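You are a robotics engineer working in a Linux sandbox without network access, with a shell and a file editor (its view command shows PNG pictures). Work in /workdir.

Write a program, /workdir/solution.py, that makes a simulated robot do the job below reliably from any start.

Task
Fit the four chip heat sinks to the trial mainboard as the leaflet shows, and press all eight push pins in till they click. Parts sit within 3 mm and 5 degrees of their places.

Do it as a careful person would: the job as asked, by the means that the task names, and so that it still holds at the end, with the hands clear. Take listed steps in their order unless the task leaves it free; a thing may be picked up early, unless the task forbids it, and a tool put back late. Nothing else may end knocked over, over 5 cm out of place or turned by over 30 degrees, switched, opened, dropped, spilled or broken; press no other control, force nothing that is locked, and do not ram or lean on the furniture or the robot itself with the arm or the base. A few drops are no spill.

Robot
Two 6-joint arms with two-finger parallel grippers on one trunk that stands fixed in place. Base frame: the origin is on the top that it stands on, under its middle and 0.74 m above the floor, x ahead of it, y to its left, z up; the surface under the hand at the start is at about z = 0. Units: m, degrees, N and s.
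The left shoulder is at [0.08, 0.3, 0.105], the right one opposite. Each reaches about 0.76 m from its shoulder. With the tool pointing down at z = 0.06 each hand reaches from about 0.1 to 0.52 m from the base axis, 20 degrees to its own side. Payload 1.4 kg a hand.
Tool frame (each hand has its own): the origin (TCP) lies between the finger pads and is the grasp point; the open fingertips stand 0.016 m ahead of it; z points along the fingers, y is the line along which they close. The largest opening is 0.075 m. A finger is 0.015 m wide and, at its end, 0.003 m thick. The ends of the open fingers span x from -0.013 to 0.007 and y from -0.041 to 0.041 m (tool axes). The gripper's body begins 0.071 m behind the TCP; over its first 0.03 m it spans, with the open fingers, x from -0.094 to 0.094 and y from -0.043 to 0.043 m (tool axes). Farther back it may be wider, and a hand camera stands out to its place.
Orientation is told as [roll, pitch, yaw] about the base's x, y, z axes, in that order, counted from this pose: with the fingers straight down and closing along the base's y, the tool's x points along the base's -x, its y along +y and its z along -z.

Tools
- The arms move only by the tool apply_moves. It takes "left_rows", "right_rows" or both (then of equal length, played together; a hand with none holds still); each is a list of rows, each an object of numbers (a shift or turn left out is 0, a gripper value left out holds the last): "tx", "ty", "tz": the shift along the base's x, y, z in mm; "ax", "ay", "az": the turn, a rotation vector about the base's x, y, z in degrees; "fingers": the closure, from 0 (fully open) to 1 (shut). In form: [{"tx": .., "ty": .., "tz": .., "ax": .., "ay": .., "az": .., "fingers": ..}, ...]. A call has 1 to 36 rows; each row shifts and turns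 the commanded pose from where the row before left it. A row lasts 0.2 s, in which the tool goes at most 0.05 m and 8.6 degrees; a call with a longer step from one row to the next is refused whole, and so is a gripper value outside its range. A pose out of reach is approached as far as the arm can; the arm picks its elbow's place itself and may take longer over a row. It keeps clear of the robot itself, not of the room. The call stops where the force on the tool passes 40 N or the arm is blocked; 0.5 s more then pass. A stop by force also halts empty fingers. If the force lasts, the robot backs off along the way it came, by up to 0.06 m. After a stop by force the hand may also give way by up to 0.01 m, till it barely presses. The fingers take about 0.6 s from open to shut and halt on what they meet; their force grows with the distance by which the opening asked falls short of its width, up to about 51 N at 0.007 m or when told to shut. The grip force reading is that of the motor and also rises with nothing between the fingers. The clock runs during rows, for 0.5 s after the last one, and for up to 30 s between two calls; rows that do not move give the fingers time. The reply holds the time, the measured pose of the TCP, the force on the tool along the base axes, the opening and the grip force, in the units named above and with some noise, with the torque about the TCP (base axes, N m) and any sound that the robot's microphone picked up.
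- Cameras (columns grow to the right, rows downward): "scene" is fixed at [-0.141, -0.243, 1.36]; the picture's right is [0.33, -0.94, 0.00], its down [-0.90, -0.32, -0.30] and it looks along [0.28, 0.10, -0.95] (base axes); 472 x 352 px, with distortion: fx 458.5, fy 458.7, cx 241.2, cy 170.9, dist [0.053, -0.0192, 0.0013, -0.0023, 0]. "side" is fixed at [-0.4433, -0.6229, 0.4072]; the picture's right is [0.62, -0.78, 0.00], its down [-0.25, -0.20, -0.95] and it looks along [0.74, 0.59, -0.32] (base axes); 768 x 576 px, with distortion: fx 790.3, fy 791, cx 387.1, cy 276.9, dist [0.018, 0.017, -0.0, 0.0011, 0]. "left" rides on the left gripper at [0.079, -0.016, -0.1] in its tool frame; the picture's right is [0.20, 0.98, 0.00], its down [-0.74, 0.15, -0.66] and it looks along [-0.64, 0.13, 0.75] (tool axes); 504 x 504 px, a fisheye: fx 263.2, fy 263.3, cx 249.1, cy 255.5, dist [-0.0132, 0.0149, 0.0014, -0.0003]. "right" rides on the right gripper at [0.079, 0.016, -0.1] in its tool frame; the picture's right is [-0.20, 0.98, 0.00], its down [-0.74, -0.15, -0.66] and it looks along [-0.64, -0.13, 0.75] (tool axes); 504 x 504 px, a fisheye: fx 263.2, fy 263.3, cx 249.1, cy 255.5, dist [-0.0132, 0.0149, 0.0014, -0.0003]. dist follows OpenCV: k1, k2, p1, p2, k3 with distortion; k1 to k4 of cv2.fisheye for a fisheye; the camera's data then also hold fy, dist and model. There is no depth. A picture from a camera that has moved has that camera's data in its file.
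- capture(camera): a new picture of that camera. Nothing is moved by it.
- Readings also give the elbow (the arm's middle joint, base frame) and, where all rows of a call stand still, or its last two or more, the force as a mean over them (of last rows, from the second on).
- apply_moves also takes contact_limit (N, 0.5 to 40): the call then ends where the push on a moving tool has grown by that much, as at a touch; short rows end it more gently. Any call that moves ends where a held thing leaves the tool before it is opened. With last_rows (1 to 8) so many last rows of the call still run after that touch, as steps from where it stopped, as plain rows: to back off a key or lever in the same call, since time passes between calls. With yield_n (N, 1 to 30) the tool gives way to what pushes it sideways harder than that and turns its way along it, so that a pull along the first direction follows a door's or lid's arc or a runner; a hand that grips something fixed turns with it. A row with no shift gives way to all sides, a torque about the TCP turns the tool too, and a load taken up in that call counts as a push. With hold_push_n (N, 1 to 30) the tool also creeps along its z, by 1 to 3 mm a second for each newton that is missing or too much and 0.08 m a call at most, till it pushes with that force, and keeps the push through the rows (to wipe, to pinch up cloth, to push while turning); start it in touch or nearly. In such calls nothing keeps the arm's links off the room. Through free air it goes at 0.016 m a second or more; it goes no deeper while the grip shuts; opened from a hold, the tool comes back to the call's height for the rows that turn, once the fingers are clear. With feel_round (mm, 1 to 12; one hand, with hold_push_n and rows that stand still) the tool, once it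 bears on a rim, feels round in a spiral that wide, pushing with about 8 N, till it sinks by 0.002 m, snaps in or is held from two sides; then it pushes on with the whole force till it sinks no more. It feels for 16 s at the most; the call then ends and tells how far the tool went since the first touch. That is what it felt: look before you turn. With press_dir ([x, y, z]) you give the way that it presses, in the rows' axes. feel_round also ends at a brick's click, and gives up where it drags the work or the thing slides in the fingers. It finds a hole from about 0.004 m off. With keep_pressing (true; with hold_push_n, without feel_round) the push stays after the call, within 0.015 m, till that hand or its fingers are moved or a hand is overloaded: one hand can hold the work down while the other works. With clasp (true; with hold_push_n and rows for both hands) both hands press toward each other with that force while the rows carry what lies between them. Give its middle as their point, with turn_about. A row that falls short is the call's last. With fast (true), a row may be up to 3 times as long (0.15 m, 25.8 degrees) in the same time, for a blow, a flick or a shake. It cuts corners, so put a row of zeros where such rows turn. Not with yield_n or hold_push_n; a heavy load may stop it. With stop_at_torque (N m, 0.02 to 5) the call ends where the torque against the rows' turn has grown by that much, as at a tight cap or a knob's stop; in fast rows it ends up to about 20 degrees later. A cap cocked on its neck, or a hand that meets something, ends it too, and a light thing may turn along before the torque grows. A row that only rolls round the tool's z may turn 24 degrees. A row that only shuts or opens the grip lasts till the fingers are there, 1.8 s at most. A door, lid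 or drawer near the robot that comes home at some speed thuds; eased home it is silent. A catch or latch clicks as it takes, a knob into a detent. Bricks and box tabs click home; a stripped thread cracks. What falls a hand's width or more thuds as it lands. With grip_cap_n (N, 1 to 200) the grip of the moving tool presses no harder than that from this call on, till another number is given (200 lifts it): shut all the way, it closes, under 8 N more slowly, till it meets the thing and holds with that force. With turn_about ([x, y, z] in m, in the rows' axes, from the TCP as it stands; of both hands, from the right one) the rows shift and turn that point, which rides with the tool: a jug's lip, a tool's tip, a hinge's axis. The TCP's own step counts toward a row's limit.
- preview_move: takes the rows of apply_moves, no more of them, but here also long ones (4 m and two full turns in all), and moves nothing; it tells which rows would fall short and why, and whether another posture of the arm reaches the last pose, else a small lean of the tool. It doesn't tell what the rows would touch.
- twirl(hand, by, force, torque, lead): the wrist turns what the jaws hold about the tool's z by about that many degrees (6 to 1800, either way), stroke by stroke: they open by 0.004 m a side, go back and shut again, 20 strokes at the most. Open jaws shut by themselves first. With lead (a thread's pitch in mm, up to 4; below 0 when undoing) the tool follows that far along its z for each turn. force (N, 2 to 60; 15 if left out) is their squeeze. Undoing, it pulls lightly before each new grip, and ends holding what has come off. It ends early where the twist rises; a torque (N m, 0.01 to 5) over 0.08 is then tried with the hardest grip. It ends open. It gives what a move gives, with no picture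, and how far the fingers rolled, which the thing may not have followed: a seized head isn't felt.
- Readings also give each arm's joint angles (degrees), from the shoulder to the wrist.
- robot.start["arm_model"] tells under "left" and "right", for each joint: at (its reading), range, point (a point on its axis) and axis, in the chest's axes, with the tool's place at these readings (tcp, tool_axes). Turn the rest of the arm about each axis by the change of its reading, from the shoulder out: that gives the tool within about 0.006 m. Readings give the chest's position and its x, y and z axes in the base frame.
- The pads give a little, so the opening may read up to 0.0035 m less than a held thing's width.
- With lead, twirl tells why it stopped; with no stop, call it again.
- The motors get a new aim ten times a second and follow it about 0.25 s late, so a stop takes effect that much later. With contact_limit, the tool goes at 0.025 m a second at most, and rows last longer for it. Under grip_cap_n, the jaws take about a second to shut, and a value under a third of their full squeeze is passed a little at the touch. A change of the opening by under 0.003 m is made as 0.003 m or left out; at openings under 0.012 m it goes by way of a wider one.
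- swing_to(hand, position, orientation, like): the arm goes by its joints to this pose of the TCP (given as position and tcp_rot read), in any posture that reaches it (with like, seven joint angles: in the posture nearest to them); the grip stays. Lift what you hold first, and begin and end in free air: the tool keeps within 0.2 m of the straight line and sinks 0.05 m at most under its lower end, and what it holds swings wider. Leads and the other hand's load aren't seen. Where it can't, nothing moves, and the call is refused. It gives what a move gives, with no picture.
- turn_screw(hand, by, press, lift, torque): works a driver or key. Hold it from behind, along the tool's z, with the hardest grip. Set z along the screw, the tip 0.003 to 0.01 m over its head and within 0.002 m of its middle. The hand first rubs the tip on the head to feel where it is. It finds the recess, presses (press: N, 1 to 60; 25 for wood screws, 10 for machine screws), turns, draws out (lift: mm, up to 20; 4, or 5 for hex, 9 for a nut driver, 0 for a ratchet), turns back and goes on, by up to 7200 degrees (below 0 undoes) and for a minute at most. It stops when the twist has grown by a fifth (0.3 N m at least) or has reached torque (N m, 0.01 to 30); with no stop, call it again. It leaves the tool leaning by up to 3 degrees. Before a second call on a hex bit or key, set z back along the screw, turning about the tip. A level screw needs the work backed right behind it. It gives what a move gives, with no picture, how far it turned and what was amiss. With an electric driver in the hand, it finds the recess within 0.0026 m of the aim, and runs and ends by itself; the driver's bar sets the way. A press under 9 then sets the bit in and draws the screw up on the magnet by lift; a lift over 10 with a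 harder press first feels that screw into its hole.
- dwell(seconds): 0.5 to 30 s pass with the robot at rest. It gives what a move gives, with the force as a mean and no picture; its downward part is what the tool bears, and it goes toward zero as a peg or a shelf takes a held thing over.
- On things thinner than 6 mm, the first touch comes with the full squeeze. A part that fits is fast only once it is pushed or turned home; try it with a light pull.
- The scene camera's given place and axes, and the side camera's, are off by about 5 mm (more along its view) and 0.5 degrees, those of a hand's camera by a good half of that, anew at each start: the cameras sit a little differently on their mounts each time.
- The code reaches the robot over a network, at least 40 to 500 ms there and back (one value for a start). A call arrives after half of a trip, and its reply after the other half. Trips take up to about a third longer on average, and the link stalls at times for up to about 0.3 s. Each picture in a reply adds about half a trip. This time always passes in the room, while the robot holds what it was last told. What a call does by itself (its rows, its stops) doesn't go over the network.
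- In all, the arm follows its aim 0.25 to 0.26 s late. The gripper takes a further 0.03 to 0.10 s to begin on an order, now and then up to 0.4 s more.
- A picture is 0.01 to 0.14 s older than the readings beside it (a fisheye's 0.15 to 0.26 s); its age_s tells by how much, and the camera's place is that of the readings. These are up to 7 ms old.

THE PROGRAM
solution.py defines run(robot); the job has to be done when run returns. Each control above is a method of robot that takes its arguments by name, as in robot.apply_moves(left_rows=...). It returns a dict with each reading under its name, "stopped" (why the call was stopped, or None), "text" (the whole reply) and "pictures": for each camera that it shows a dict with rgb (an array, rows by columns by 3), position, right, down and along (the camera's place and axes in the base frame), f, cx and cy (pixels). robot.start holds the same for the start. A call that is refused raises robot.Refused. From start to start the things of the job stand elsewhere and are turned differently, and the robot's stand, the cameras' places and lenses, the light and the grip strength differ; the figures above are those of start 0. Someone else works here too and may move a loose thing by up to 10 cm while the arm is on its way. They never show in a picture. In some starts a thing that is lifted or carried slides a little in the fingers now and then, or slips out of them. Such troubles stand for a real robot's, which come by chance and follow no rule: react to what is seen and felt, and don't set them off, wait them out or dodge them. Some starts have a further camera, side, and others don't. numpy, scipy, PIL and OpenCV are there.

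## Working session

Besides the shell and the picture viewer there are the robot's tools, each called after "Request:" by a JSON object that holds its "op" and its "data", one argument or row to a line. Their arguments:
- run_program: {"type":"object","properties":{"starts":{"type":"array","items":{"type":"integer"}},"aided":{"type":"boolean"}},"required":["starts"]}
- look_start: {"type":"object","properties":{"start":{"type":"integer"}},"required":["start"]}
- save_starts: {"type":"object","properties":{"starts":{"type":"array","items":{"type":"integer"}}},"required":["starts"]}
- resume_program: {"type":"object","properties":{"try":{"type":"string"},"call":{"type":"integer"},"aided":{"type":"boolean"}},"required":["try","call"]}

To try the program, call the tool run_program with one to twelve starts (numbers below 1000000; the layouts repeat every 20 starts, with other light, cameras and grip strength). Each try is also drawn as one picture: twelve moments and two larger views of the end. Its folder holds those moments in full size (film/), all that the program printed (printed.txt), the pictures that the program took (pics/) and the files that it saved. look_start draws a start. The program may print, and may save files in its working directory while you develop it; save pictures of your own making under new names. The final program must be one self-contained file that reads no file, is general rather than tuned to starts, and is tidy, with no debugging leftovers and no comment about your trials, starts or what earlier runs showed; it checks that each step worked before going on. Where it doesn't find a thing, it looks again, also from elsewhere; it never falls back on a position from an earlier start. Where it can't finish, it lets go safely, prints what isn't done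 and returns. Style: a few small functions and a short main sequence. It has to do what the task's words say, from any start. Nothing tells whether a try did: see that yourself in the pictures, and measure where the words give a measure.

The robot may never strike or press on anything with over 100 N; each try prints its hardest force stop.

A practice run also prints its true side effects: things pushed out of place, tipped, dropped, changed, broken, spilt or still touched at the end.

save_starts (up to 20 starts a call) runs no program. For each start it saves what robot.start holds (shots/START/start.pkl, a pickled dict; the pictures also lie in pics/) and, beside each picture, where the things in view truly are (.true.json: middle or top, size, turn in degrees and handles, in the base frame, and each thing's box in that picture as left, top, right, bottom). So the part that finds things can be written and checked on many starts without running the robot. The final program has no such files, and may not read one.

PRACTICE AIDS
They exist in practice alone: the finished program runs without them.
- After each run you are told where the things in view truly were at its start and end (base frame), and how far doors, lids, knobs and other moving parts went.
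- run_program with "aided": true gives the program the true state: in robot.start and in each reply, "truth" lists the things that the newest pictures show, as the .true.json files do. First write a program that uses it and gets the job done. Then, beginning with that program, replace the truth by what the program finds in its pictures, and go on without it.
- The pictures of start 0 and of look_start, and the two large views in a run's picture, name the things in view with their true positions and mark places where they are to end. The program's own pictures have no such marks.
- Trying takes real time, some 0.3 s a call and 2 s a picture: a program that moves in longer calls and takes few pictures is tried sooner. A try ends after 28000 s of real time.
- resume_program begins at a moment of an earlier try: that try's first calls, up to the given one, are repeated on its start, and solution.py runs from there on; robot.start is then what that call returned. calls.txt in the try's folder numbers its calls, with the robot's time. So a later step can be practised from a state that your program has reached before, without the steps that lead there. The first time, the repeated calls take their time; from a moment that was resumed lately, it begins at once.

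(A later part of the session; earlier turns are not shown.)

```bash
cd /workdir; python dev/cl.py 040_start0 | cut -c1-500; grep "^  press" runs/040_start0/log.txt | head -24 | sed 's/  */ /g'
```

```text
[clear_board 378]
[fit_pin 378]
 pick pin r #355 m2.7 @263,-212,6
Traceback (most recent call last):
File "/workdir/dev/whole.py", line 25, in go
try: lib.run(robot)
~~~~~~~^^^^^^^
File "/workdir/dev/lib.py", line 1518, in run
do_job(bench)
~~~~~~^^^^^^^
File "/workdir/dev/lib.py", line 1496, in do_job
fit_pin(bench)
~~~~~~~^^^^^^^
File "/workdir/dev/whole.py", line 20, in g
save(b,robot.n); LOG('==',name,*a[1:],'call',robot.n,'cpu',round(time.process_time())); return f(*a)
~^^^^
File "/workdir/dev/lib.py", line 1461, in fit_pin
arm = fetch(bench, bench.loose("pin"), ways_onward(bench, holes[0]))
File "/workdir/dev/lib.py", line 1267, in fetch
pick(bench, way)
~~~~^^^^^^^^^^^^
File "/workdir/dev/lib.py", line 1208, in pick
if not spot_again(thing, hide_fingers(arm.look())):
~~~~~~~~^^
File "/workdir/dev/exp.py", line 28, in noted
pickle.dump(r,open('rec.pkl','ab')); return v
~~~~~~~~~~~^^^^^^^^^^^^^^^^^^^^^^^^
AttributeError: Can't get local object 'Tap.__getattr__.<locals>.call'
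```

```bash
cd /workdir && wc -l src/*.py && cat dev/exp.py dev/whole.py dev/tap.py && cat src/a_geometry.py src/b_pictures.py
```

```text
   95 src/a_geometry.py
  122 src/b_pictures.py
  177 src/c_shapes.py
  202 src/d_arm.py
  204 src/e_bench.py
  116 src/f_calibrate.py
  134 src/g_find.py
  277 src/h_handle.py
  141 src/i_pins.py
   59 src/j_main.py
 1527 total
import sys; sys.path+=['/workdir/dev','/workdir']
from lib import *; from tap import *
def fresh(b):
    for a in b.arms: a.load=getattr(a,'load',None)
    for t in b.things:
        if t.kind!='pin': t.__dict__.update(Sink(t.kind,t.place).__dict__|{k:v for k,v in t.__dict__.items() if k in ('done',)})
    return b
def resume(robot,f):
    robot=Tap(robot); d=load(f); b=fresh(d['bench']); b.robot=robot
    for a in b.arms: a.robot=robot
    return robot,b,d
def tr(robot,name,near):
    c=[x for x in robot.last if name in x['name']]
    if not c: return None
    x=min(c,key=lambda x:norm(np.array(x['centre'])-near)); return x['centre'],x['yaw'],x['tilt']
import copy, glob, json, lib
REC=[]
def record(b,robot):
    """Notes what was known at each look, so that the views can be made again offline."""
    look=Arm.look
    def noted(arm):
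        v=look(arm); f=sys._getframe(1)
        names=[]
        while f and len(names)<3: names.append(f.f_code.co_name); f=f.f_back
        thing=sys._getframe(1).f_locals.get('thing')
        r=dict(n=robot.n,by=names,lens={k:x for k,x in v.lens.items() if k!='rgb'},place=v.place,gap=v.gap,hand=arm.hand,mount=arm.mount,tool=arm.tool,q=arm.q,
               load=copy.copy(arm.load),thing=copy.copy(thing),things=[copy.copy(t) for t in b.things],board=b.board,truth=getattr(robot,'last',None))
        pickle.dump(r,open('rec.pkl','ab')); return v
    Arm.look=noted
class FakeArm: pass
def views_of(run,by=None):
    rs=[]; f=open(run+'/rec.pkl','rb')
    try:
        while True: rs.append(pickle.load(f))
    except EOFError: pass
    fs=sorted(glob.glob(run+'/pics/*_left.png')+glob.glob(run+'/pics/*_right.png'),key=lambda s:int(s.split('/')[-1].split('_')[0]))[-len(rs):]
    for r,name in zip(rs,fs):
        if by and not set(by.split())&set(r['by']): continue
        assert r['hand'] in name
        v=View(dict(r['lens'],rgb=cv2.imread(name)[...,::-1].copy()),r['place']); v.gap=r['gap']; v.arm=a=FakeArm(); v.r=r; v.name=name
        a.mount,a.tool,a.hand,a.load,a.gap=r['mount'],r['tool'],r['hand'],r['load'],r['gap']
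        yield v
def true_alpha(robot,a):
    c=tr(robot,'pin',a.tool[:3,3]); al=np.radians(np.arange(-10,100,0.5)); e=abs(np.arccos(-(a.tool@spin(np.outer(al,Y)))[:,2,2])/DEG-c[2])
    return [round(x/DEG) for k,x in enumerate(al[1:-1],1) if e[k]<min(e[k-1],e[k+1])]
def words(r): return [l for l in r['text'].split('\n') if l and not any(l.startswith(a) for a in ('left_','right_','chest','clock')) and 'joints allow' not in l]
import sys; sys.path+=['/workdir/dev','/workdir']
from exp import *
import gzip, copy, traceback
def save(b,n):
    c=copy.copy(b); c.robot=None; c.sightings=[]; c.arms=[copy.copy(a) for a in b.arms]
    for a in c.arms: a.robot=None
    pickle.dump(c,gzip.open(f'ck_{n}.gz','wb',1))
def restore(f): return pickle.load(gzip.open(f,'rb'))
def go(robot,run=None,call=0):
    robot=Tap(robot); robot.n=call
    b=restore(f'/workdir/runs/{run}/ck_{call}.gz') if run else Bench(robot)
    b.robot=robot
    for a in b.arms: a.robot=robot; a.__dict__.setdefault('aim_known',True)
    record(b,robot)
    def once(r): lib.Bench=Bench; return b
    lib.Bench=once
    for name in ('clear_board','fit_sink','fit_pin','stand_back'):
        def wrap(f=getattr(lib,name),name=name):
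            def g(*a):
                save(b,robot.n); LOG('==',name,*a[1:],'call',robot.n,'cpu',round(time.process_time())); return f(*a)
            return g
        setattr(lib,name,wrap())
    lib.print=lambda *a,**k: print(*a,**k) if 'file' in k else out.append(' '.join(map(str,a)))
    out=[]
    try: lib.run(robot)
    except Exception: LOG(traceback.format_exc()); out.append(traceback.format_exc()[-150:])
    print(len(out)-1,'troubles;',out[-1])
import pickle, time, numpy as np
np.set_printoptions(precision=2,suppress=True,linewidth=170)
class Tap:
    """Wraps the robot; keeps the truth and counts calls."""
    def __init__(s,robot):
        s.robot=robot; s.start=robot.start; s.Refused=robot.Refused; s.n=0; s.truth=[]; s.log=open('tap.txt','w'); s.t0=time.time()
        s.note(robot.start)
    def note(s,r):
        t=r.get('truth')
        if t is not None:
            s.last=t['things'] if isinstance(t,dict) else t; s.truth.append((s.n,s.last))
    def __getattr__(s,name):
        def call(**k):
            r=getattr(s.robot,name)(**k); s.n+=1; s.note(r)
            extra=[l for l in r.get('text','').split('\n') if l and not any(l.startswith(a) for a in ('left_','right_','chest','clock')) and 'joints allow' not in l]
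            h='left' if 'left_rows' in k else 'right'
            print(s.n,name,{a:(len(b) if a.endswith('rows') and isinstance(b,list) else b) for a,b in k.items()},r.get('stopped'),r.get(h+'_position'),r.get(h+'_force'),r.get(h+'_finger_gap'),r.get(h+'_grasp_force'),extra if name!='capture' else '',file=s.log,flush=True)
            return r
        return call
def dump(name,bench,**more):
    for k in more.values():
        if isinstance(k,list):
            for v in k:
                if hasattr(v,'open'): v.open=np.packbits(v.open,axis=1)
    keep=[bench.robot]+[a.robot for a in bench.arms]
    bench.robot=None
    for a in bench.arms: a.robot=None
    vs=[v for k in more.values() if isinstance(k,list) for v in k if hasattr(v,'rgb')]; rg=[v.rgb for v in vs]
    for v in vs: v.rgb=None
    for v,_,_ in bench.sightings: v.rgb=v.rgb
    pickle.dump(dict(bench=bench,**more),open(name,'wb'))
    for v,r in zip(vs,rg): v.rgb=r; v.open=np.unpackbits(v.open,axis=1,count=r.shape[1])
    bench.robot=keep[0]
    for a in bench.arms: a.robot=keep[0]
def load(name):
    import cv2
    d=pickle.load(open(name,'rb'))
    for k in d.values():
        if isinstance(k,list):
            for v in k:
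                if hasattr(v,'rgb'): v.rgb=cv2.GaussianBlur(v.lens['rgb'].astype(np.float32),(0,0),0.6); v.open=np.unpackbits(v.open,axis=1,count=v.rgb.shape[1])
    return d
"""Fits four chip heat sinks to a trial mainboard and presses in their eight push pins.

Poses are 4 x 4 matrices in the base frame; most functions also take stacks of them.
"""
from collections import namedtuple

import cv2
import numpy as np
from scipy import ndimage
from scipy.spatial.transform import Rotation

MM, DEG = 0.001, np.pi / 180
X, Y, Z = np.eye(3)
DOWN = np.diag([-1.0, 1.0, -1.0, 1.0])
SKEW = np.cross(np.eye(3), np.eye(3)[:, None]).reshape(3, 9)


def LOG(*a):
    print(*[round(float(x), 3) if isinstance(x, (float, np.floating)) else x for x in a], file=open("log.txt", "a"))


class Trouble(Exception):
    """A step did not work out."""


# ---------------------------------------------------------------- geometry

def shift(vector):
    m = np.tile(np.eye(4), np.shape(vector)[:-1] + (1, 1))
    m[..., :3, 3] = vector
    return m


def spin(vector):
    """The turn by a rotation vector."""
    vector = np.asarray(vector, float)
    angle = norm(vector)[..., None, None] + 1e-12
    k = (vector @ SKEW).reshape(vector.shape + (3,)) / angle
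    m = shift(0 * vector)
    m[..., :3, :3] += np.sin(angle) * k + (1 - np.cos(angle)) * k @ k
    return m


def twist(x):
    return shift(x[..., :3]) @ spin(x[..., 3:6])


def frame(position, axes):
    m = shift(position)
    m[:3, :3] = Rotation.from_matrix(np.transpose(axes)).as_matrix()
    return m


def flat(x, y, yaw, z=0.0):
    return shift([x, y, z]) @ spin(yaw * Z)


def carry(m, points):
    return np.asarray(points) @ np.swapaxes(m[..., :3, :3], -1, -2) + m[..., None, :3, 3]


def between(a, b):
    """Shift and rotation vector that lead from pose a to pose b."""
    turn = b[..., :3, :3] @ np.swapaxes(a[..., :3, :3], -1, -2)
    vector = Rotation.from_matrix(turn.reshape(-1, 3, 3)).as_rotvec().reshape(turn.shape[:-1])
    return np.concatenate([b[..., :3, 3] - a[..., :3, 3], vector], -1)


def nudged(place, x):
    """The pose shifted, and turned about its own origin, by x along the base's axes."""
    return shift(place[..., :3, 3]) @ twist(x) @ shift(-place[..., :3, 3]) @ place


def norm(v):
    return np.linalg.norm(v, axis=-1)


def unit(v):
    return v / (norm(v)[..., None] + 1e-12)


def inv(m):
    return np.linalg.inv(m)


def grid(*values):
    """All combinations of the values, one a row."""
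    return np.stack(np.meshgrid(*values, indexing="ij"), -1).reshape(-1, len(values))


def linearise(f, x):
    y = f(x)
    return y, np.array([(f(x + 1e-5 * e) - y) / 1e-5 for e in np.eye(len(x))]).T


# ---------------------------------------------------------------- pictures

class View:
    """A picture with its lens and the pose of its camera."""

    def __init__(self, picture, place=None):
        self.lens = picture
        self.rgb = cv2.GaussianBlur(picture["rgb"].astype(np.float32), (0, 0), 0.6)
        self.place = camera_pose(picture) if place is None else place
        rows, columns = self.rgb.shape[:2]
        self.open = np.zeros((rows, columns), np.uint8)
        self.open[4:-4, 4:-4] = 1
        if picture["model"] == "fisheye":
            self.open &= cv2.circle(0 * self.open, (columns // 2, rows // 2), int(0.545 * columns), 1, -1)

    def project(self, points):
        x, y, z = np.moveaxis((points - self.place[:3, 3]) @ self.place[:3, :3], -1, 0)
        lens, k = self.lens, self.lens["dist"]
        if lens["model"] == "fisheye":
            r = np.hypot(x, y) + 1e-12
            t = np.arctan2(r, z)
            s = t * np.polyval([k[3], k[2], k[1], k[0], 1], np.minimum(t * t, 2)) / r
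            u, v = x * s, y * s
        else:
            x, y = x / z, y / z
            r = x * x + y * y
            s = np.polyval([k[4], k[1], k[0], 1], np.minimum(r, 2))
            u = x * s + 2 * k[2] * x * y + k[3] * (r + 2 * x * x)
            v = y * s + 2 * k[3] * x * y + k[2] * (r + 2 * y * y)
        return np.stack([lens["f"] * u + lens["cx"], lens["fy"] * v + lens["cy"]], -1)

    def sample(self, uv, image=None):
        image = self.rgb if image is None else image
        return cv2.remap(image, uv.astype(np.float32), None, cv2.INTER_LINEAR)

    def shows(self, uv):
        u, v = np.moveaxis(np.clip(uv, 0, np.array(self.open.shape[::-1]) - 1).astype(int), -1, 0)
        return self.open[v, u] > 0

    def hide(self, points):
        """Leaves out the part of the picture that a convex body covers."""
        cv2.fillConvexPoly(self.open, cv2.convexHull(self.project(points).round().astype(np.int32)), 0)


def camera_pose(picture):
    return frame(picture["position"], [picture["right"], picture["down"], picture["along"]])


def edge(a, b, outward, colour, n):
    """n rows of point, tangent, outward direction and the step in colour from outside to inside."""
    a, b = np.array(a, float), np.array(b, float)
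    points = a + (np.arange(n)[:, None] + 0.5) / n * (b - a)
    return np.c_[points, np.tile(np.r_[unit(b - a), outward, colour], (n, 1))]


def rectangle(centre, size, colour, n, part=0.9):
    half = np.r_[size, 0] / 2
    return np.vstack([edge(centre + half * (s * o - part * t), centre + half * (s * o + part * t), s * o, colour, n)
                      for o, t in ((X, Y), (Y, X)) for s in (-1, 1)])


def circle(centre, radius, colour, n=8):
    angle = np.arange(n) * 2 * np.pi / n
    out = np.c_[np.cos(angle), np.sin(angle), 0 * angle]
    return np.c_[centre + radius * out, np.cross(Z, out), out, np.tile(colour, (n, 1))]


def find_edges(view, edges, place, reach):
    """Searches across each expected edge; gives the pixels found, the normals and which are real."""
    points = carry(place, edges[:, :3])
    uv = view.project(points)
    along, out = (view.project(points + 1e-4 * edges[:, k:k + 3] @ place[:3, :3].T) - uv for k in (3, 6))
    along = unit(along)
    normal = along[:, ::-1] * [1, -1]
    normal *= np.sign((normal * out).sum(1))[:, None]
    steps = np.arange(-reach - 1, reach + 1.1, 0.5)
    line = uv[:, None] + steps[:, None] * normal[:, None]
    colours = sum(view.sample(line + k * along[:, None]) for k in (-1, 0, 1)) / 3
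    profile = (colours * edges[:, None, 9:12]).sum(2)
    fall = (profile[:, :-2] - profile[:, 2:]) / (colours.mean((1, 2))[:, None] + 20)
    fall *= view.shows(line[:, 1:-1])
    k = (fall * (1 - 0.5 * (steps[1:-1] / reach) ** 2))[:, 1:-1].argmax(1) + 1
    a, b, c = (fall[np.arange(len(k)), k + d] for d in (-1, 0, 1))
    offset = steps[k + 1] + 0.5 * np.clip(0.5 * (a - c) / np.minimum(a - 2 * b + c, -1e-6), -1, 1)
    return uv + offset[:, None] * normal, normal, b > 0.03


def fit(views, edges, place, spread, reaches):
    """Finds the x for which a shape at place(x) lies on the edges in the views.

    edges(view, pose) gives the shape's edges, spread how far x may lie from zero, reaches the
    pixels searched in each round. Gives x, the share of the edges that were found, and x's covariance.
    """
    x, prior = np.zeros(len(spread)), np.diag(np.array(spread, float) ** -2)
    for reach in reaches:
        seen, expected = [], 0
        for view in views:
            rows = edges(view, place(x))
            uv, normal, real = find_edges(view, rows, place(x), reach)
            shown = view.shows(view.project(carry(place(x), rows[:, :3])))
            seen.append((view, rows[real & shown, :3], uv[real & shown], normal[real & shown]))
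            expected += max(shown.sum(), len(rows) / 3)

        def misses(x):
            m = place(x)
            return np.concatenate([((v.project(carry(m, p)) - uv) * n).sum(1) for v, p, uv, n in seen])

        for scale in (0.6, 0.3, 0.15):
            r, j = linearise(misses, x)
            weighted = j.T / (1 + (r / (scale * reach + 0.1)) ** 2) / 0.5 ** 2
            x = x - np.linalg.solve(weighted @ j + prior, weighted @ r + prior @ x)
    return x, (np.abs(misses(x)) < 0.8).sum() / expected, inv(weighted @ j + prior)


def fit_camera(views, edges, place, spread, reaches):
    """Fits a shape that stands still in the views; gives its pose in the camera, the share found and the covariance."""
    camera = views[0].place
    local = inv(camera) @ place
    x, share, covariance = fit(views, edges, lambda x: camera @ twist(x) @ local, np.repeat(spread, 3), reaches)
    return twist(x) @ local, share, covariance
```

```bash
cd /workdir && cat src/c_shapes.py src/d_arm.py
```

```text
# ---------------------------------------------------------------- shapes

CARRIER_TOP, BOARD_TOP, CHIP_TOP = 7.1 * MM, 10.6 * MM, 13.2 * MM
BOARD_SIZE, CARRIER_SIZE = np.array([0.17, 0.24]), np.array([0.2, 0.27])
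SINKS = {  # in the leaflet's order: seat on the board, one of the two holes, body
    "black": np.array([[40, 58, 0], [-9, 38, 0], [50, 50, 26]]) * MM,
    "gold": np.array([[42, -60, 0], [4, 33, 0], [40, 40, 18]]) * MM,
    "blue": np.array([[-42, 64, 0], [-2, 31, 0], [36, 36, 24]]) * MM,
    "silver": np.array([[-40, -54, 0], [0, 42, 0], [34, 58, 16]]) * MM,
}
EAR = np.array([12, 19, 2.5]) * MM
TINTS = {"pin": [1.3, -0.35, -0.35], "black": [0, -0.5, -0.5], "gold": [0.7, 0, -0.7], "blue": [-0.6, -0.6, 0.4], "silver": [1, 0, -0.6]}
HEAD, POINT = 4.5 * MM, 27.5 * MM  # a pin's ends, from the middle of its head
TIP = 15.5 * MM
FINGER = np.array([  # cross-sections: z, least x, thickness
    [15.5, -8, 2.8], [8, -15.5, 4.1], [0, -23, 5.5], [-12, -34, 7.6], [-30, -53, 15], [-52, -90, 24], [-60, -94, 24]]) * MM
FINGER_FACE = 6 * MM
PINCH = np.array([-2, 0, 11.3]) * MM  # where the fingertips hold a pin's head


def box(foot, size):
    return foot + grid([-0.5, 0.5], [-0.5, 0.5], [0, 1]) * size


def all_over(parts):
    """The corners of convex bodies and the points halfway between them."""
    return np.unique(np.vstack([(part[:, None] + part).reshape(-1, 3) / 2 for part in parts]).round(4), axis=0)


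def board_parts():
    parts = [box(0, [*CARRIER_SIZE, CARRIER_TOP]), box(0, [*BOARD_SIZE, BOARD_TOP]),
             box([-0.0774, 0.05, 0], [0.01, 0.051, 0.02]), box([0.078, 0, 0], [0.01, 0.021, 0.022])]
    for foot, hole, body in SINKS.values():
        parts += [box(foot, [*body[:2] - 6 * MM, CHIP_TOP])] + [box(foot + s * hole, [0.01, 0.01, CHIP_TOP]) for s in (1, -1)]
        for way in grid([-1, 1], [-1, 1], [0]):
            for wall in (np.array([4, 11, 22]) * MM, np.array([11, 4, 22]) * MM):
                parts.append(box(foot + way * (body / 2 + 4.5 * MM - wall / 2), wall))
    return parts


def board_edges(view, place):
    rows = [rectangle(Z * BOARD_TOP, BOARD_SIZE, [-0.7, 1, -0.3], 24),
            rectangle(Z * CARRIER_TOP, CARRIER_SIZE + 0.3 * MM, [0.8, 0, -0.6], 12)]
    for seat, hole, body in SINKS.values():
        seat = seat + CHIP_TOP * Z
        rows.append(rectangle(seat, body[:2] - 13.5 * MM, [0.33, 0.33, 0.33], 4, 0.8))
        rows += [circle(seat + s * hole, 2 * MM, [-0.5, -0.5, 0]) for s in (1, -1)]
    return np.vstack(rows)


def finger_edges(view, place):
    corners = np.array([[6, 0, 15.2], [6, 2.8, 15.2], [6, 7.55, -12], [6, 23.35, -50]]) * MM + Y * view.gap / 2
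    rows = []
    for side in (1, -1):
        a, b, c, d = corners * [1, side, 1]
        rows += [edge(0.7 * a + 0.3 * b, 0.3 * a + 0.7 * b, Z, [-0.33] * 3, 3),
                 edge(b, c, side * Y, [-0.33] * 3, 14)[1:-1], edge(c, d, side * Y, [-0.33] * 3, 14)[1:-1]]
    return np.vstack(rows)


def hand_parts(gap):
    """The gripper as convex bodies, each given by its corners in the tool frame."""
    parts = []
    for side in (1, -1):
        cuts = [grid([x, FINGER_FACE], side * (gap / 2 + np.array([0, thick])), [z]) for z, x, thick in FINGER]
        parts += [np.vstack(pair) for pair in zip(cuts, cuts[1:])]
    return parts + [grid([-0.094, 0.008], [-0.046, 0.046], [-0.06, -0.1]),
                    grid([-0.076, -0.012], [-0.032, 0.032], [-0.1, -0.22])]


def eye_of(view, place):
    return inv(place)[:3] @ view.place[:, 3]


class Sink:
    """A heat sink. Its frame lies in the middle of its underside, with y along the ears."""
    fitted, sure, play = False, 0.25, np.r_[4 * MM, 4 * MM, 2 * MM, np.radians([0.3, 0.3, 8])]

    def __init__(self, kind, place=None):
        self.kind, self.place = kind, place
        seat, hole, self.body = SINKS[kind]
        self.seat = shift(seat + CHIP_TOP * Z)
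        self.holes, self.widths = [hole, -hole], self.body[:2]
        self.blocks = [(0 * Z, self.body)] + [(s * (hole - 3.5 * MM * Y), EAR) for s in (1, -1)]
        self.parts = [box(*block) for block in self.blocks]

    def edges(self, view, place):
        eye, rows = eye_of(view, place), []
        for foot, size in self.blocks:
            outline = rectangle(foot, size[:2], TINTS[self.kind], 6, 0.8)
            outline[:, 2] = size[2] * (((eye - outline[:, :3]) * outline[:, 6:9]).sum(1) < 0)
            rows.append(outline[(size is self.body) | (np.abs(outline[:, 1]) > self.body[1] / 2 + MM)])
        for corner in grid([-0.5, 0.5], [-0.5, 0.5], [0]) * self.body:
            away = np.sign(corner) * ((eye - corner) * corner < 0)
            if norm(away) == 1:
                rows.append(edge(corner, corner + self.body * Z, away, TINTS[self.kind], 6))
        rows = np.vstack(rows + [circle(hole + EAR * Z, 2 * MM, [-0.4] * 3) for hole in self.holes])
        rays = rows[:, None, :3] + unit(eye - rows[:, :3])[:, None] * np.arange(2, 40, 2)[:, None] * MM
        return rows[~(np.abs(rays - self.body * Z / 2) < self.body / 2).all(-1).any(-1)]

    def marks(self):
        """Pairs of points, one on the part and one beside it, in groups that all have to show."""
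        rims = [rectangle(foot + size * Z, size[:2], Z, 3, 0.8) for foot, size in self.blocks]
        ears = np.vstack(rims[1:])
        return [(rim[:, :3] - width * rim[:, 6:9], rim[:, :3] + width * rim[:, 6:9])
                for rim, width in ((rims[0], 5 * MM), (ears[np.abs(ears[:, 1]) > self.body[1] / 2 + MM], 3 * MM))]

    def guesses(self, spot):
        tried = grid(*[np.arange(-12, 13, 4) * MM] * 2, [0], [0], [0], np.arange(0, 180, 7.5) * DEG)
        return shift(spot) @ twist(tried)

    def grasps(self):
        """Tool poses in the part's own frame, with the opening for each and a mark for its hold."""
        yaw, tilt, spare = grid(np.radians([0, 90, 180, 270]), np.radians([-30, -20, -10, 0, 10, 20, 30, 38]), [7, 14]).T
        tips = shift(np.outer(5 * MM + 4 * MM * np.abs(tilt), Z)) @ spin(np.outer(yaw, Z)) @ spin(np.outer(-tilt, Y))
        over_ears = np.abs(np.cos(yaw)) > 0.5
        return tips @ DOWN @ shift(-TIP * Z), self.body[1 * over_ears] + spare * MM, -np.abs(tilt) - 0.3 * over_ears - 0.8 * (spare < 9)

    def lying(self):
        """The pose in which the held part is laid on the table, but for its place and heading."""
        return np.eye(4)

    def rest(self, place):
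        """The pose in which the part is taken from a place: upright, and not under the table."""
        x, y, z = place[:3, 3]
        return flat(x, y, np.arctan2(place[1, 0], place[0, 0]), z * (z > 4 * MM))


class Pin:
    """A push pin. Its frame lies in the middle of its head, with z toward its point."""
    kind, fitted, sure, play, widths = "pin", False, 0.55, np.r_[[3 * MM] * 3, [10 * DEG] * 3], np.array([10 * MM])
    parts = [box(z * MM * Z, np.array(size) * MM) for z, size in ((-4.5, [9, 9, 9]), (4.5, [7, 7, 12]), (16.5, [3, 3, 11]))]

    def __init__(self, place=None):
        self.place = place

    def edges(self, view, place, white=TINTS["pin"]):
        eye = eye_of(view, place)
        side = unit(np.cross(Z, eye))
        rows = [edge(MM * (a * Z + s * ra * side), MM * (b * Z + s * rb * side), s * side, white, n)
                for s in (1, -1) for a, ra, b, rb, n in ((-4, 5, 4, 5, 5), (18, 1.6, 24.5, 1.6, 5), (24.5, 1.6, 27, 0.7, 1))]
        rim = circle(-HEAD * Z, 5 * MM, white, 24)
        rim = rim[rim[:, 6:9] @ unit(eye * [1, 1, 0]) * np.sign(eye[2]) > 0.4]
        rim[:, 6:9] -= Z
        return np.vstack(rows + [rim, edge(0.027 * Z - 0.3 * MM * side, 0.027 * Z + 0.3 * MM * side, Z, white, 2)])

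    def held_edges(self, view, place):
        """In the fingers' shade the pin is not bright, but it is still less blue than the table."""
        return self.edges(view, place, [0.9, 0, -0.9])[[*range(5, 11), *range(16, 22), *range(-11, 0)]]

    def marks(self):
        head = np.array([[1, 0, 0.5], [1, 0, -0.5], [-1, 0, 0.5], [-1, 0, -0.5], [0, 0, -1.1], [0, 0, 1.1]]) * MM
        shaft = grid([-1, 1], [0], [8, 12, 15.5, 19, 22, 25]) * MM
        return [(2.5 * head, 7.5 * head), (shaft * [0, 0, 1], shaft * [5.5, 0, 1])]

    def guesses(self, spot):
        tried = grid(*[[-1.5 * MM, 1.5 * MM]] * 2, [4 * MM, 8 * MM], [0], [0], np.arange(0, 360, 7.5) * DEG)
        return (shift(spot) @ twist(tried)[:, None] @ spin(np.radians([[80], [97], [115]]) * X)).reshape(-1, 4, 4)

    def grasps(self):
        """Tool poses in the part's own frame, with the opening for each and a mark for its hold."""
        angle, roll, depth, gap = grid(np.radians([-115, -100, -85, -70, -55, 45, 55, 70, 85, 100, 115]),
                                       np.radians([-36, -24, -12, 0, 12, 24, 36]), [0, 1.2, 2.4], [15, 20]).T
        poses = spin(np.outer(roll + np.pi * (angle < 0), Z)) @ spin(np.outer(-angle, Y)) @ shift(np.outer(depth, -MM * Z) - PINCH)
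        return poses, gap * MM, -np.abs(roll) - 0.7 * np.abs(np.abs(angle) - 80 * DEG) - 0.4 * depth - 0.6 * (gap < 18)

    def lying(self):
        """The pose in which the held part is laid on the table, but for its place and heading."""
        x, y, z = self.held[2, :3]
        pitch = min(85 * DEG, np.arccos(z) + 35 * DEG)
        return shift(max(5.2 * MM, 0.03 * np.cos(pitch)) * Z) @ spin((np.pi - pitch) * Y) @ spin(-np.arctan2(y, x) * Z)

    def rest(self, place):
        """The pose in which the part is taken from a place: with its x upward, and not under the table."""
        axis = place[:3, 2]
        side = unit(np.cross(axis, Z))
        return frame(np.maximum(place[:3, 3], [-1, -1, 5.2 * MM]), [np.cross(side, axis), side, axis])
# ---------------------------------------------------------------- arms

JOINTS = [0, 1, 3, 4, 5, 6]
BACKLASH = np.array([0.15, 0.03, 0.02, 0.02, 0.08, 0.05]) * DEG
SAG = np.array([0, 0.045, 0.16, 0.16, 0.4, 0]) * DEG
LEAD = np.array([[-0.2, -0.85, -0.6, -0.25, -0.4, -0.35], [0.2, 0.25, 0.5, 0.5, 0.3, 0.3]]) * DEG
SCATTER = np.array([0.1, 0.16, 0.2, 0.16, 0.14, 0.15]) * DEG
GIVE = 1 / np.array([80, 80, 80, 10, 10, 10]) + SAG  # of the joints, per newton metre
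JOINT_SETS = grid(*[[0, 1]] * 6)
STILL = [{"tx": 0.0}]


class Arm:
    """One arm. Its q are the true angles of the links, which differ from those of the motors."""

    def __init__(self, robot, hand):
        model, chest = robot.start["arm_model"][hand], np.array(robot.start["chest position"])
        self.robot, self.hand = robot, hand
        self.side = 1 if hand == "left" else -1
        self.zero = np.radians(model["at"])[JOINTS]
        self.limits = np.radians(model["range"])[JOINTS].T
        self.pivots = np.array(model["point"])[JOINTS] + chest
        self.axes = unit(np.array(model["axis"])[JOINTS])
        self.zero_tool = frame(model["tcp"] + chest, model["tool_axes"])
        self.load, self.clicks, self.aim_known = None, 0, True
        self.errors = np.zeros(24)  # six each: joint offsets, joint sag, camera mount, base
        self.lead, self.slack, self.motors = LEAD.copy(), np.zeros(6), self.zero
        self.read(robot.start)
        self.aim = self.told
        self.given_mount = inv(self.told) @ camera_pose(robot.start["pictures"][hand])

    def chain(self, q):
        """The tool's pose, its Jacobian and the places of the joints."""
        m, pivots, axes = self.base, [], []
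        turns = shift(self.pivots) @ spin((q - self.zero)[..., None] * self.axes) @ shift(-self.pivots)
        for k in range(6):
            m = m @ turns[..., k, :, :]
            pivots.append(m[..., :3, :3] @ self.pivots[k] + m[..., :3, 3])
            axes.append(m[..., :3, :3] @ self.axes[k])
        m, pivots, axes = m @ self.zero_tool, np.stack(pivots, -2), np.stack(axes, -2)
        jacobian = np.concatenate([np.cross(axes, m[..., None, :3, 3] - pivots), axes], -1)
        return m, np.swapaxes(jacobian, -1, -2), pivots

    def solve(self, goal, near=None):
        """Joint angles for tool poses; NaN where there are none."""
        q = np.zeros(goal.shape[:-2] + (6,)) + (self.zero if near is None else near)
        if near is None:
            out = goal[..., :3, 3] - self.pivots[0]
            q[..., 0] = self.axes[0, 2] * np.arctan2(out[..., 1], out[..., 0])
        for _ in range(18):
            tool, j, _ = self.chain(q)
            miss, jt = between(tool, goal), np.swapaxes(j, -1, -2)
            if norm(miss).max() < 1e-6:
                break
            step = np.linalg.solve(jt @ j + 1e-5 * np.eye(6), jt @ miss[..., None])[..., 0]
            q += step / np.maximum(1, np.abs(step).max(-1, keepdims=True) / 0.5)
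        return np.where(norm(miss)[..., None] < 1e-4, q, np.nan)

    def bend(self, q):
        """By how much the links stand off their motors: fixed offsets and the sag under their weight."""
        tool, j, p = self.chain(q)
        centres = np.stack([(p[..., 1, :] + p[..., 2, :]) / 2, (p[..., 2, :] + p[..., 3, :]) / 2, p[..., 4, :],
                            (tool @ [-0.044, 0, -0.09, 1])[..., :3]], -2)
        weights = 9.81 * np.array([1, 1, 0.45, 0.9]) * (np.arange(6)[:, None] <= [1, 2, 3, 5])
        levers = weights @ centres - weights.sum(1)[:, None] * p
        torque = j[..., 4, :] * levers[..., 0] - j[..., 3, :] * levers[..., 1]
        return self.errors[:6] + (SAG + self.errors[6:12]) * torque

    def margin(self, q):
        """How far the motors stay from the ends of their ranges."""
        motors = q - self.errors[:6]
        return np.nan_to_num(np.minimum(motors - self.limits[0], self.limits[1] - motors).min(-1), nan=-1)

    @property
    def q(self):
        return self.motors - self.slack + self.bend(self.motors)

    @property
    def tool(self):
        return self.chain(self.q)[0]

    @property
    def mount(self):
        return self.given_mount @ twist(self.errors[12:18])

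    @property
    def base(self):
        return shift(self.pivots[0]) @ twist(self.errors[18:]) @ shift(-self.pivots[0])

    def body(self, gap):
        """Points all over the gripper and its camera, in the tool frame."""
        return all_over(hand_parts(gap) + [self.mount[:3, 3] + grid(*[[-0.02, 0.02]] * 3)])

    def laden(self):
        """The same for the gripper as it stands, with what it holds."""
        held = all_over(carry(self.load.held, self.load.parts)) if self.load else np.zeros((0, 3))
        return np.vstack([self.body(self.gap), held])

    def read(self, reply):
        turn = Rotation.from_euler("xyz", reply[self.hand + "_tcp_rot"], degrees=True)
        self.told = shift(reply[self.hand + "_position"]) @ spin(turn.as_rotvec()) @ DOWN
        rounded = np.radians(reply[self.hand + "_joint angles"])[JOINTS]
        motors = self.solve(self.base @ self.told, rounded)
        motors = motors if np.abs(motors - rounded).max() < DEG else rounded
        self.slack = np.clip(self.slack + motors - self.motors, -BACKLASH, BACKLASH)
        self.motors, self.gap, self.reply = motors, reply[self.hand + "_finger_gap"], reply

    def play(self, rows, **options):
        for k in range(0, len(rows), 36):
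            self.read(self.robot.apply_moves(**{self.hand + "_rows": rows[k:k + 36]}, **options))
            self.clicks += "snap" in self.reply["text"] or "click" in self.reply["text"].partition("heard:")[2]
            if self.reply["stopped"] or "out of reach" in self.reply["text"]:
                self.aim, self.aim_known = self.told, False
                return False
        return True

    def follow(self, path, rest=2, **options):
        """Moves through joint angles, aiming ahead of each joint by what its friction will hold back."""
        path = np.vstack([self.q, path])
        moves = np.diff(path, axis=0)
        ways = np.sign(moves) * (np.abs(moves) > 1e-6) * (np.ptp(path, axis=0) > 0.03 * DEG)
        lead = np.where(ways == 0, self.lead.mean(0) + self.slack,
                        np.where(ways > 0, self.lead[1] + BACKLASH, self.lead[0] - BACKLASH))
        aims = path[1:] - self.bend(path[1:] - self.errors[:6]) + lead
        rows = []
        for aim in inv(self.base) @ self.chain(np.clip(aims, *self.limits))[0]:
            step = between(self.aim, aim) / np.repeat([MM, DEG], 3)
            n = int(max(norm(step[:3]) / 48, norm(step[3:]) / 8.4)) + 1
            rows += [dict(zip(("tx", "ty", "tz", "ax", "ay", "az"), (step / n).tolist()))] * n
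            self.aim = aim
        before, done = self.motors, self.play(rows + STILL * rest, **options)
        for k in np.flatnonzero((self.aim_known and not options) & (ways[-1] * (self.motors - before) > 0.25 * DEG)):
            way = int(ways[-1, k] > 0)
            self.lead[way, k] += 0.2 * np.clip(aims[-1, k] - self.motors[k] - self.lead[way, k], -0.4 * DEG, 0.4 * DEG)
        self.lead = np.clip(self.lead, LEAD - 0.4 * DEG, LEAD + 0.4 * DEG)
        return done

    def find_aim(self, q):
        """After a stop, what a free move falls short of q shows where the robot's own aim lies."""
        if not self.aim_known:
            self.aim, self.aim_known = nudged(self.aim, between(self.chain(q)[0], self.tool)), True
            self.follow([q])

    def glide(self, goal, pace=8 * MM, **options):
        """Moves the tool along a straight line."""
        step = between(self.tool, goal)
        n = int(max(norm(step[:3]) / pace, norm(step[3:]) / (3 * DEG))) + 1
        path = self.solve(nudged(self.tool, np.linspace(step / n, step, n)), self.q)
        if self.margin(path).min() < -0.5 * DEG:
            raise Trouble(f"the {self.hand} arm cannot go straight there")
        return self.follow(path, **options)

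    def jacobian(self, q, point):
        tool, j, _ = self.chain(q)
        return np.vstack([j[:3] + np.cross(j[3:].T, tool[:3, :3] @ point).T, j[3:]])

    def settle(self, goal, point=TIP * Z, within=0.45 * MM, tries=8):
        """Brings a point of the tool exactly over its place, moving as few joints as will do."""
        owed, weights = np.zeros(6), np.array([1, 1, 0.3, 0.025, 0.025, 0.025])
        for _ in range(tries):
            miss = between(self.tool @ shift(point), goal @ shift(point)) * weights
            if norm(miss[:3]) < within and norm(miss[3:]) < 1.5 * within:
                return True
            j = weights[:, None] * self.jacobian(self.q, point) * JOINT_SETS[:, None]
            steps = np.linalg.pinv(j) @ miss
            cost = norm((j @ steps[..., None])[..., 0] - miss) ** 2 + 0.5 * ((j * SCATTER) ** 2).sum((1, 2))
            step = steps[1 + cost[1:].argmin()]
            aim = self.q + step + 0.5 * owed * (owed * step > 1e-9)
            self.follow([aim])
            owed = np.clip(aim - self.q, -0.5 * DEG, 0.5 * DEG)
        return False

    def press(self, goal, point, force):
        """Aims each soft joint so far beyond the pose that a point of the tool presses straight down."""
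        q = self.solve(goal, self.q)
        if np.isnan(q).any():
            raise Trouble(f"the {self.hand} arm cannot press there")
        self.follow([q - force * GIVE * self.jacobian(q, point)[2]], contact_limit=25)

    def off(self, goal, point=TIP * Z):
        """Where a point of the tool stands, counted from its place at the goal."""
        return carry(self.tool, [point])[0] - carry(goal, [point])[0]

    def holds(self):
        return bool(self.load) and (np.abs(self.gap + 1.5 * MM - self.load.widths) < 3 * MM).any()

    def grip(self, gap, force=200):
        self.play([{"fingers": float(np.clip(1 - gap / 0.075, 0, 1))}] + STILL, grip_cap_n=force)

    def look(self):
        view = View(self.robot.capture(camera=self.hand)["pictures"][self.hand], self.tool @ self.mount)
        view.gap, view.arm, view.motors, view.slack = self.gap, self, self.motors, self.slack
        return view


def hide_fingers(view):
    tool = view.place @ inv(view.arm.mount)
    for part in hand_parts(view.gap):
        view.hide(carry(tool, part + 0.7 * MM * np.sign(part - part.mean(0))))
    return view
```

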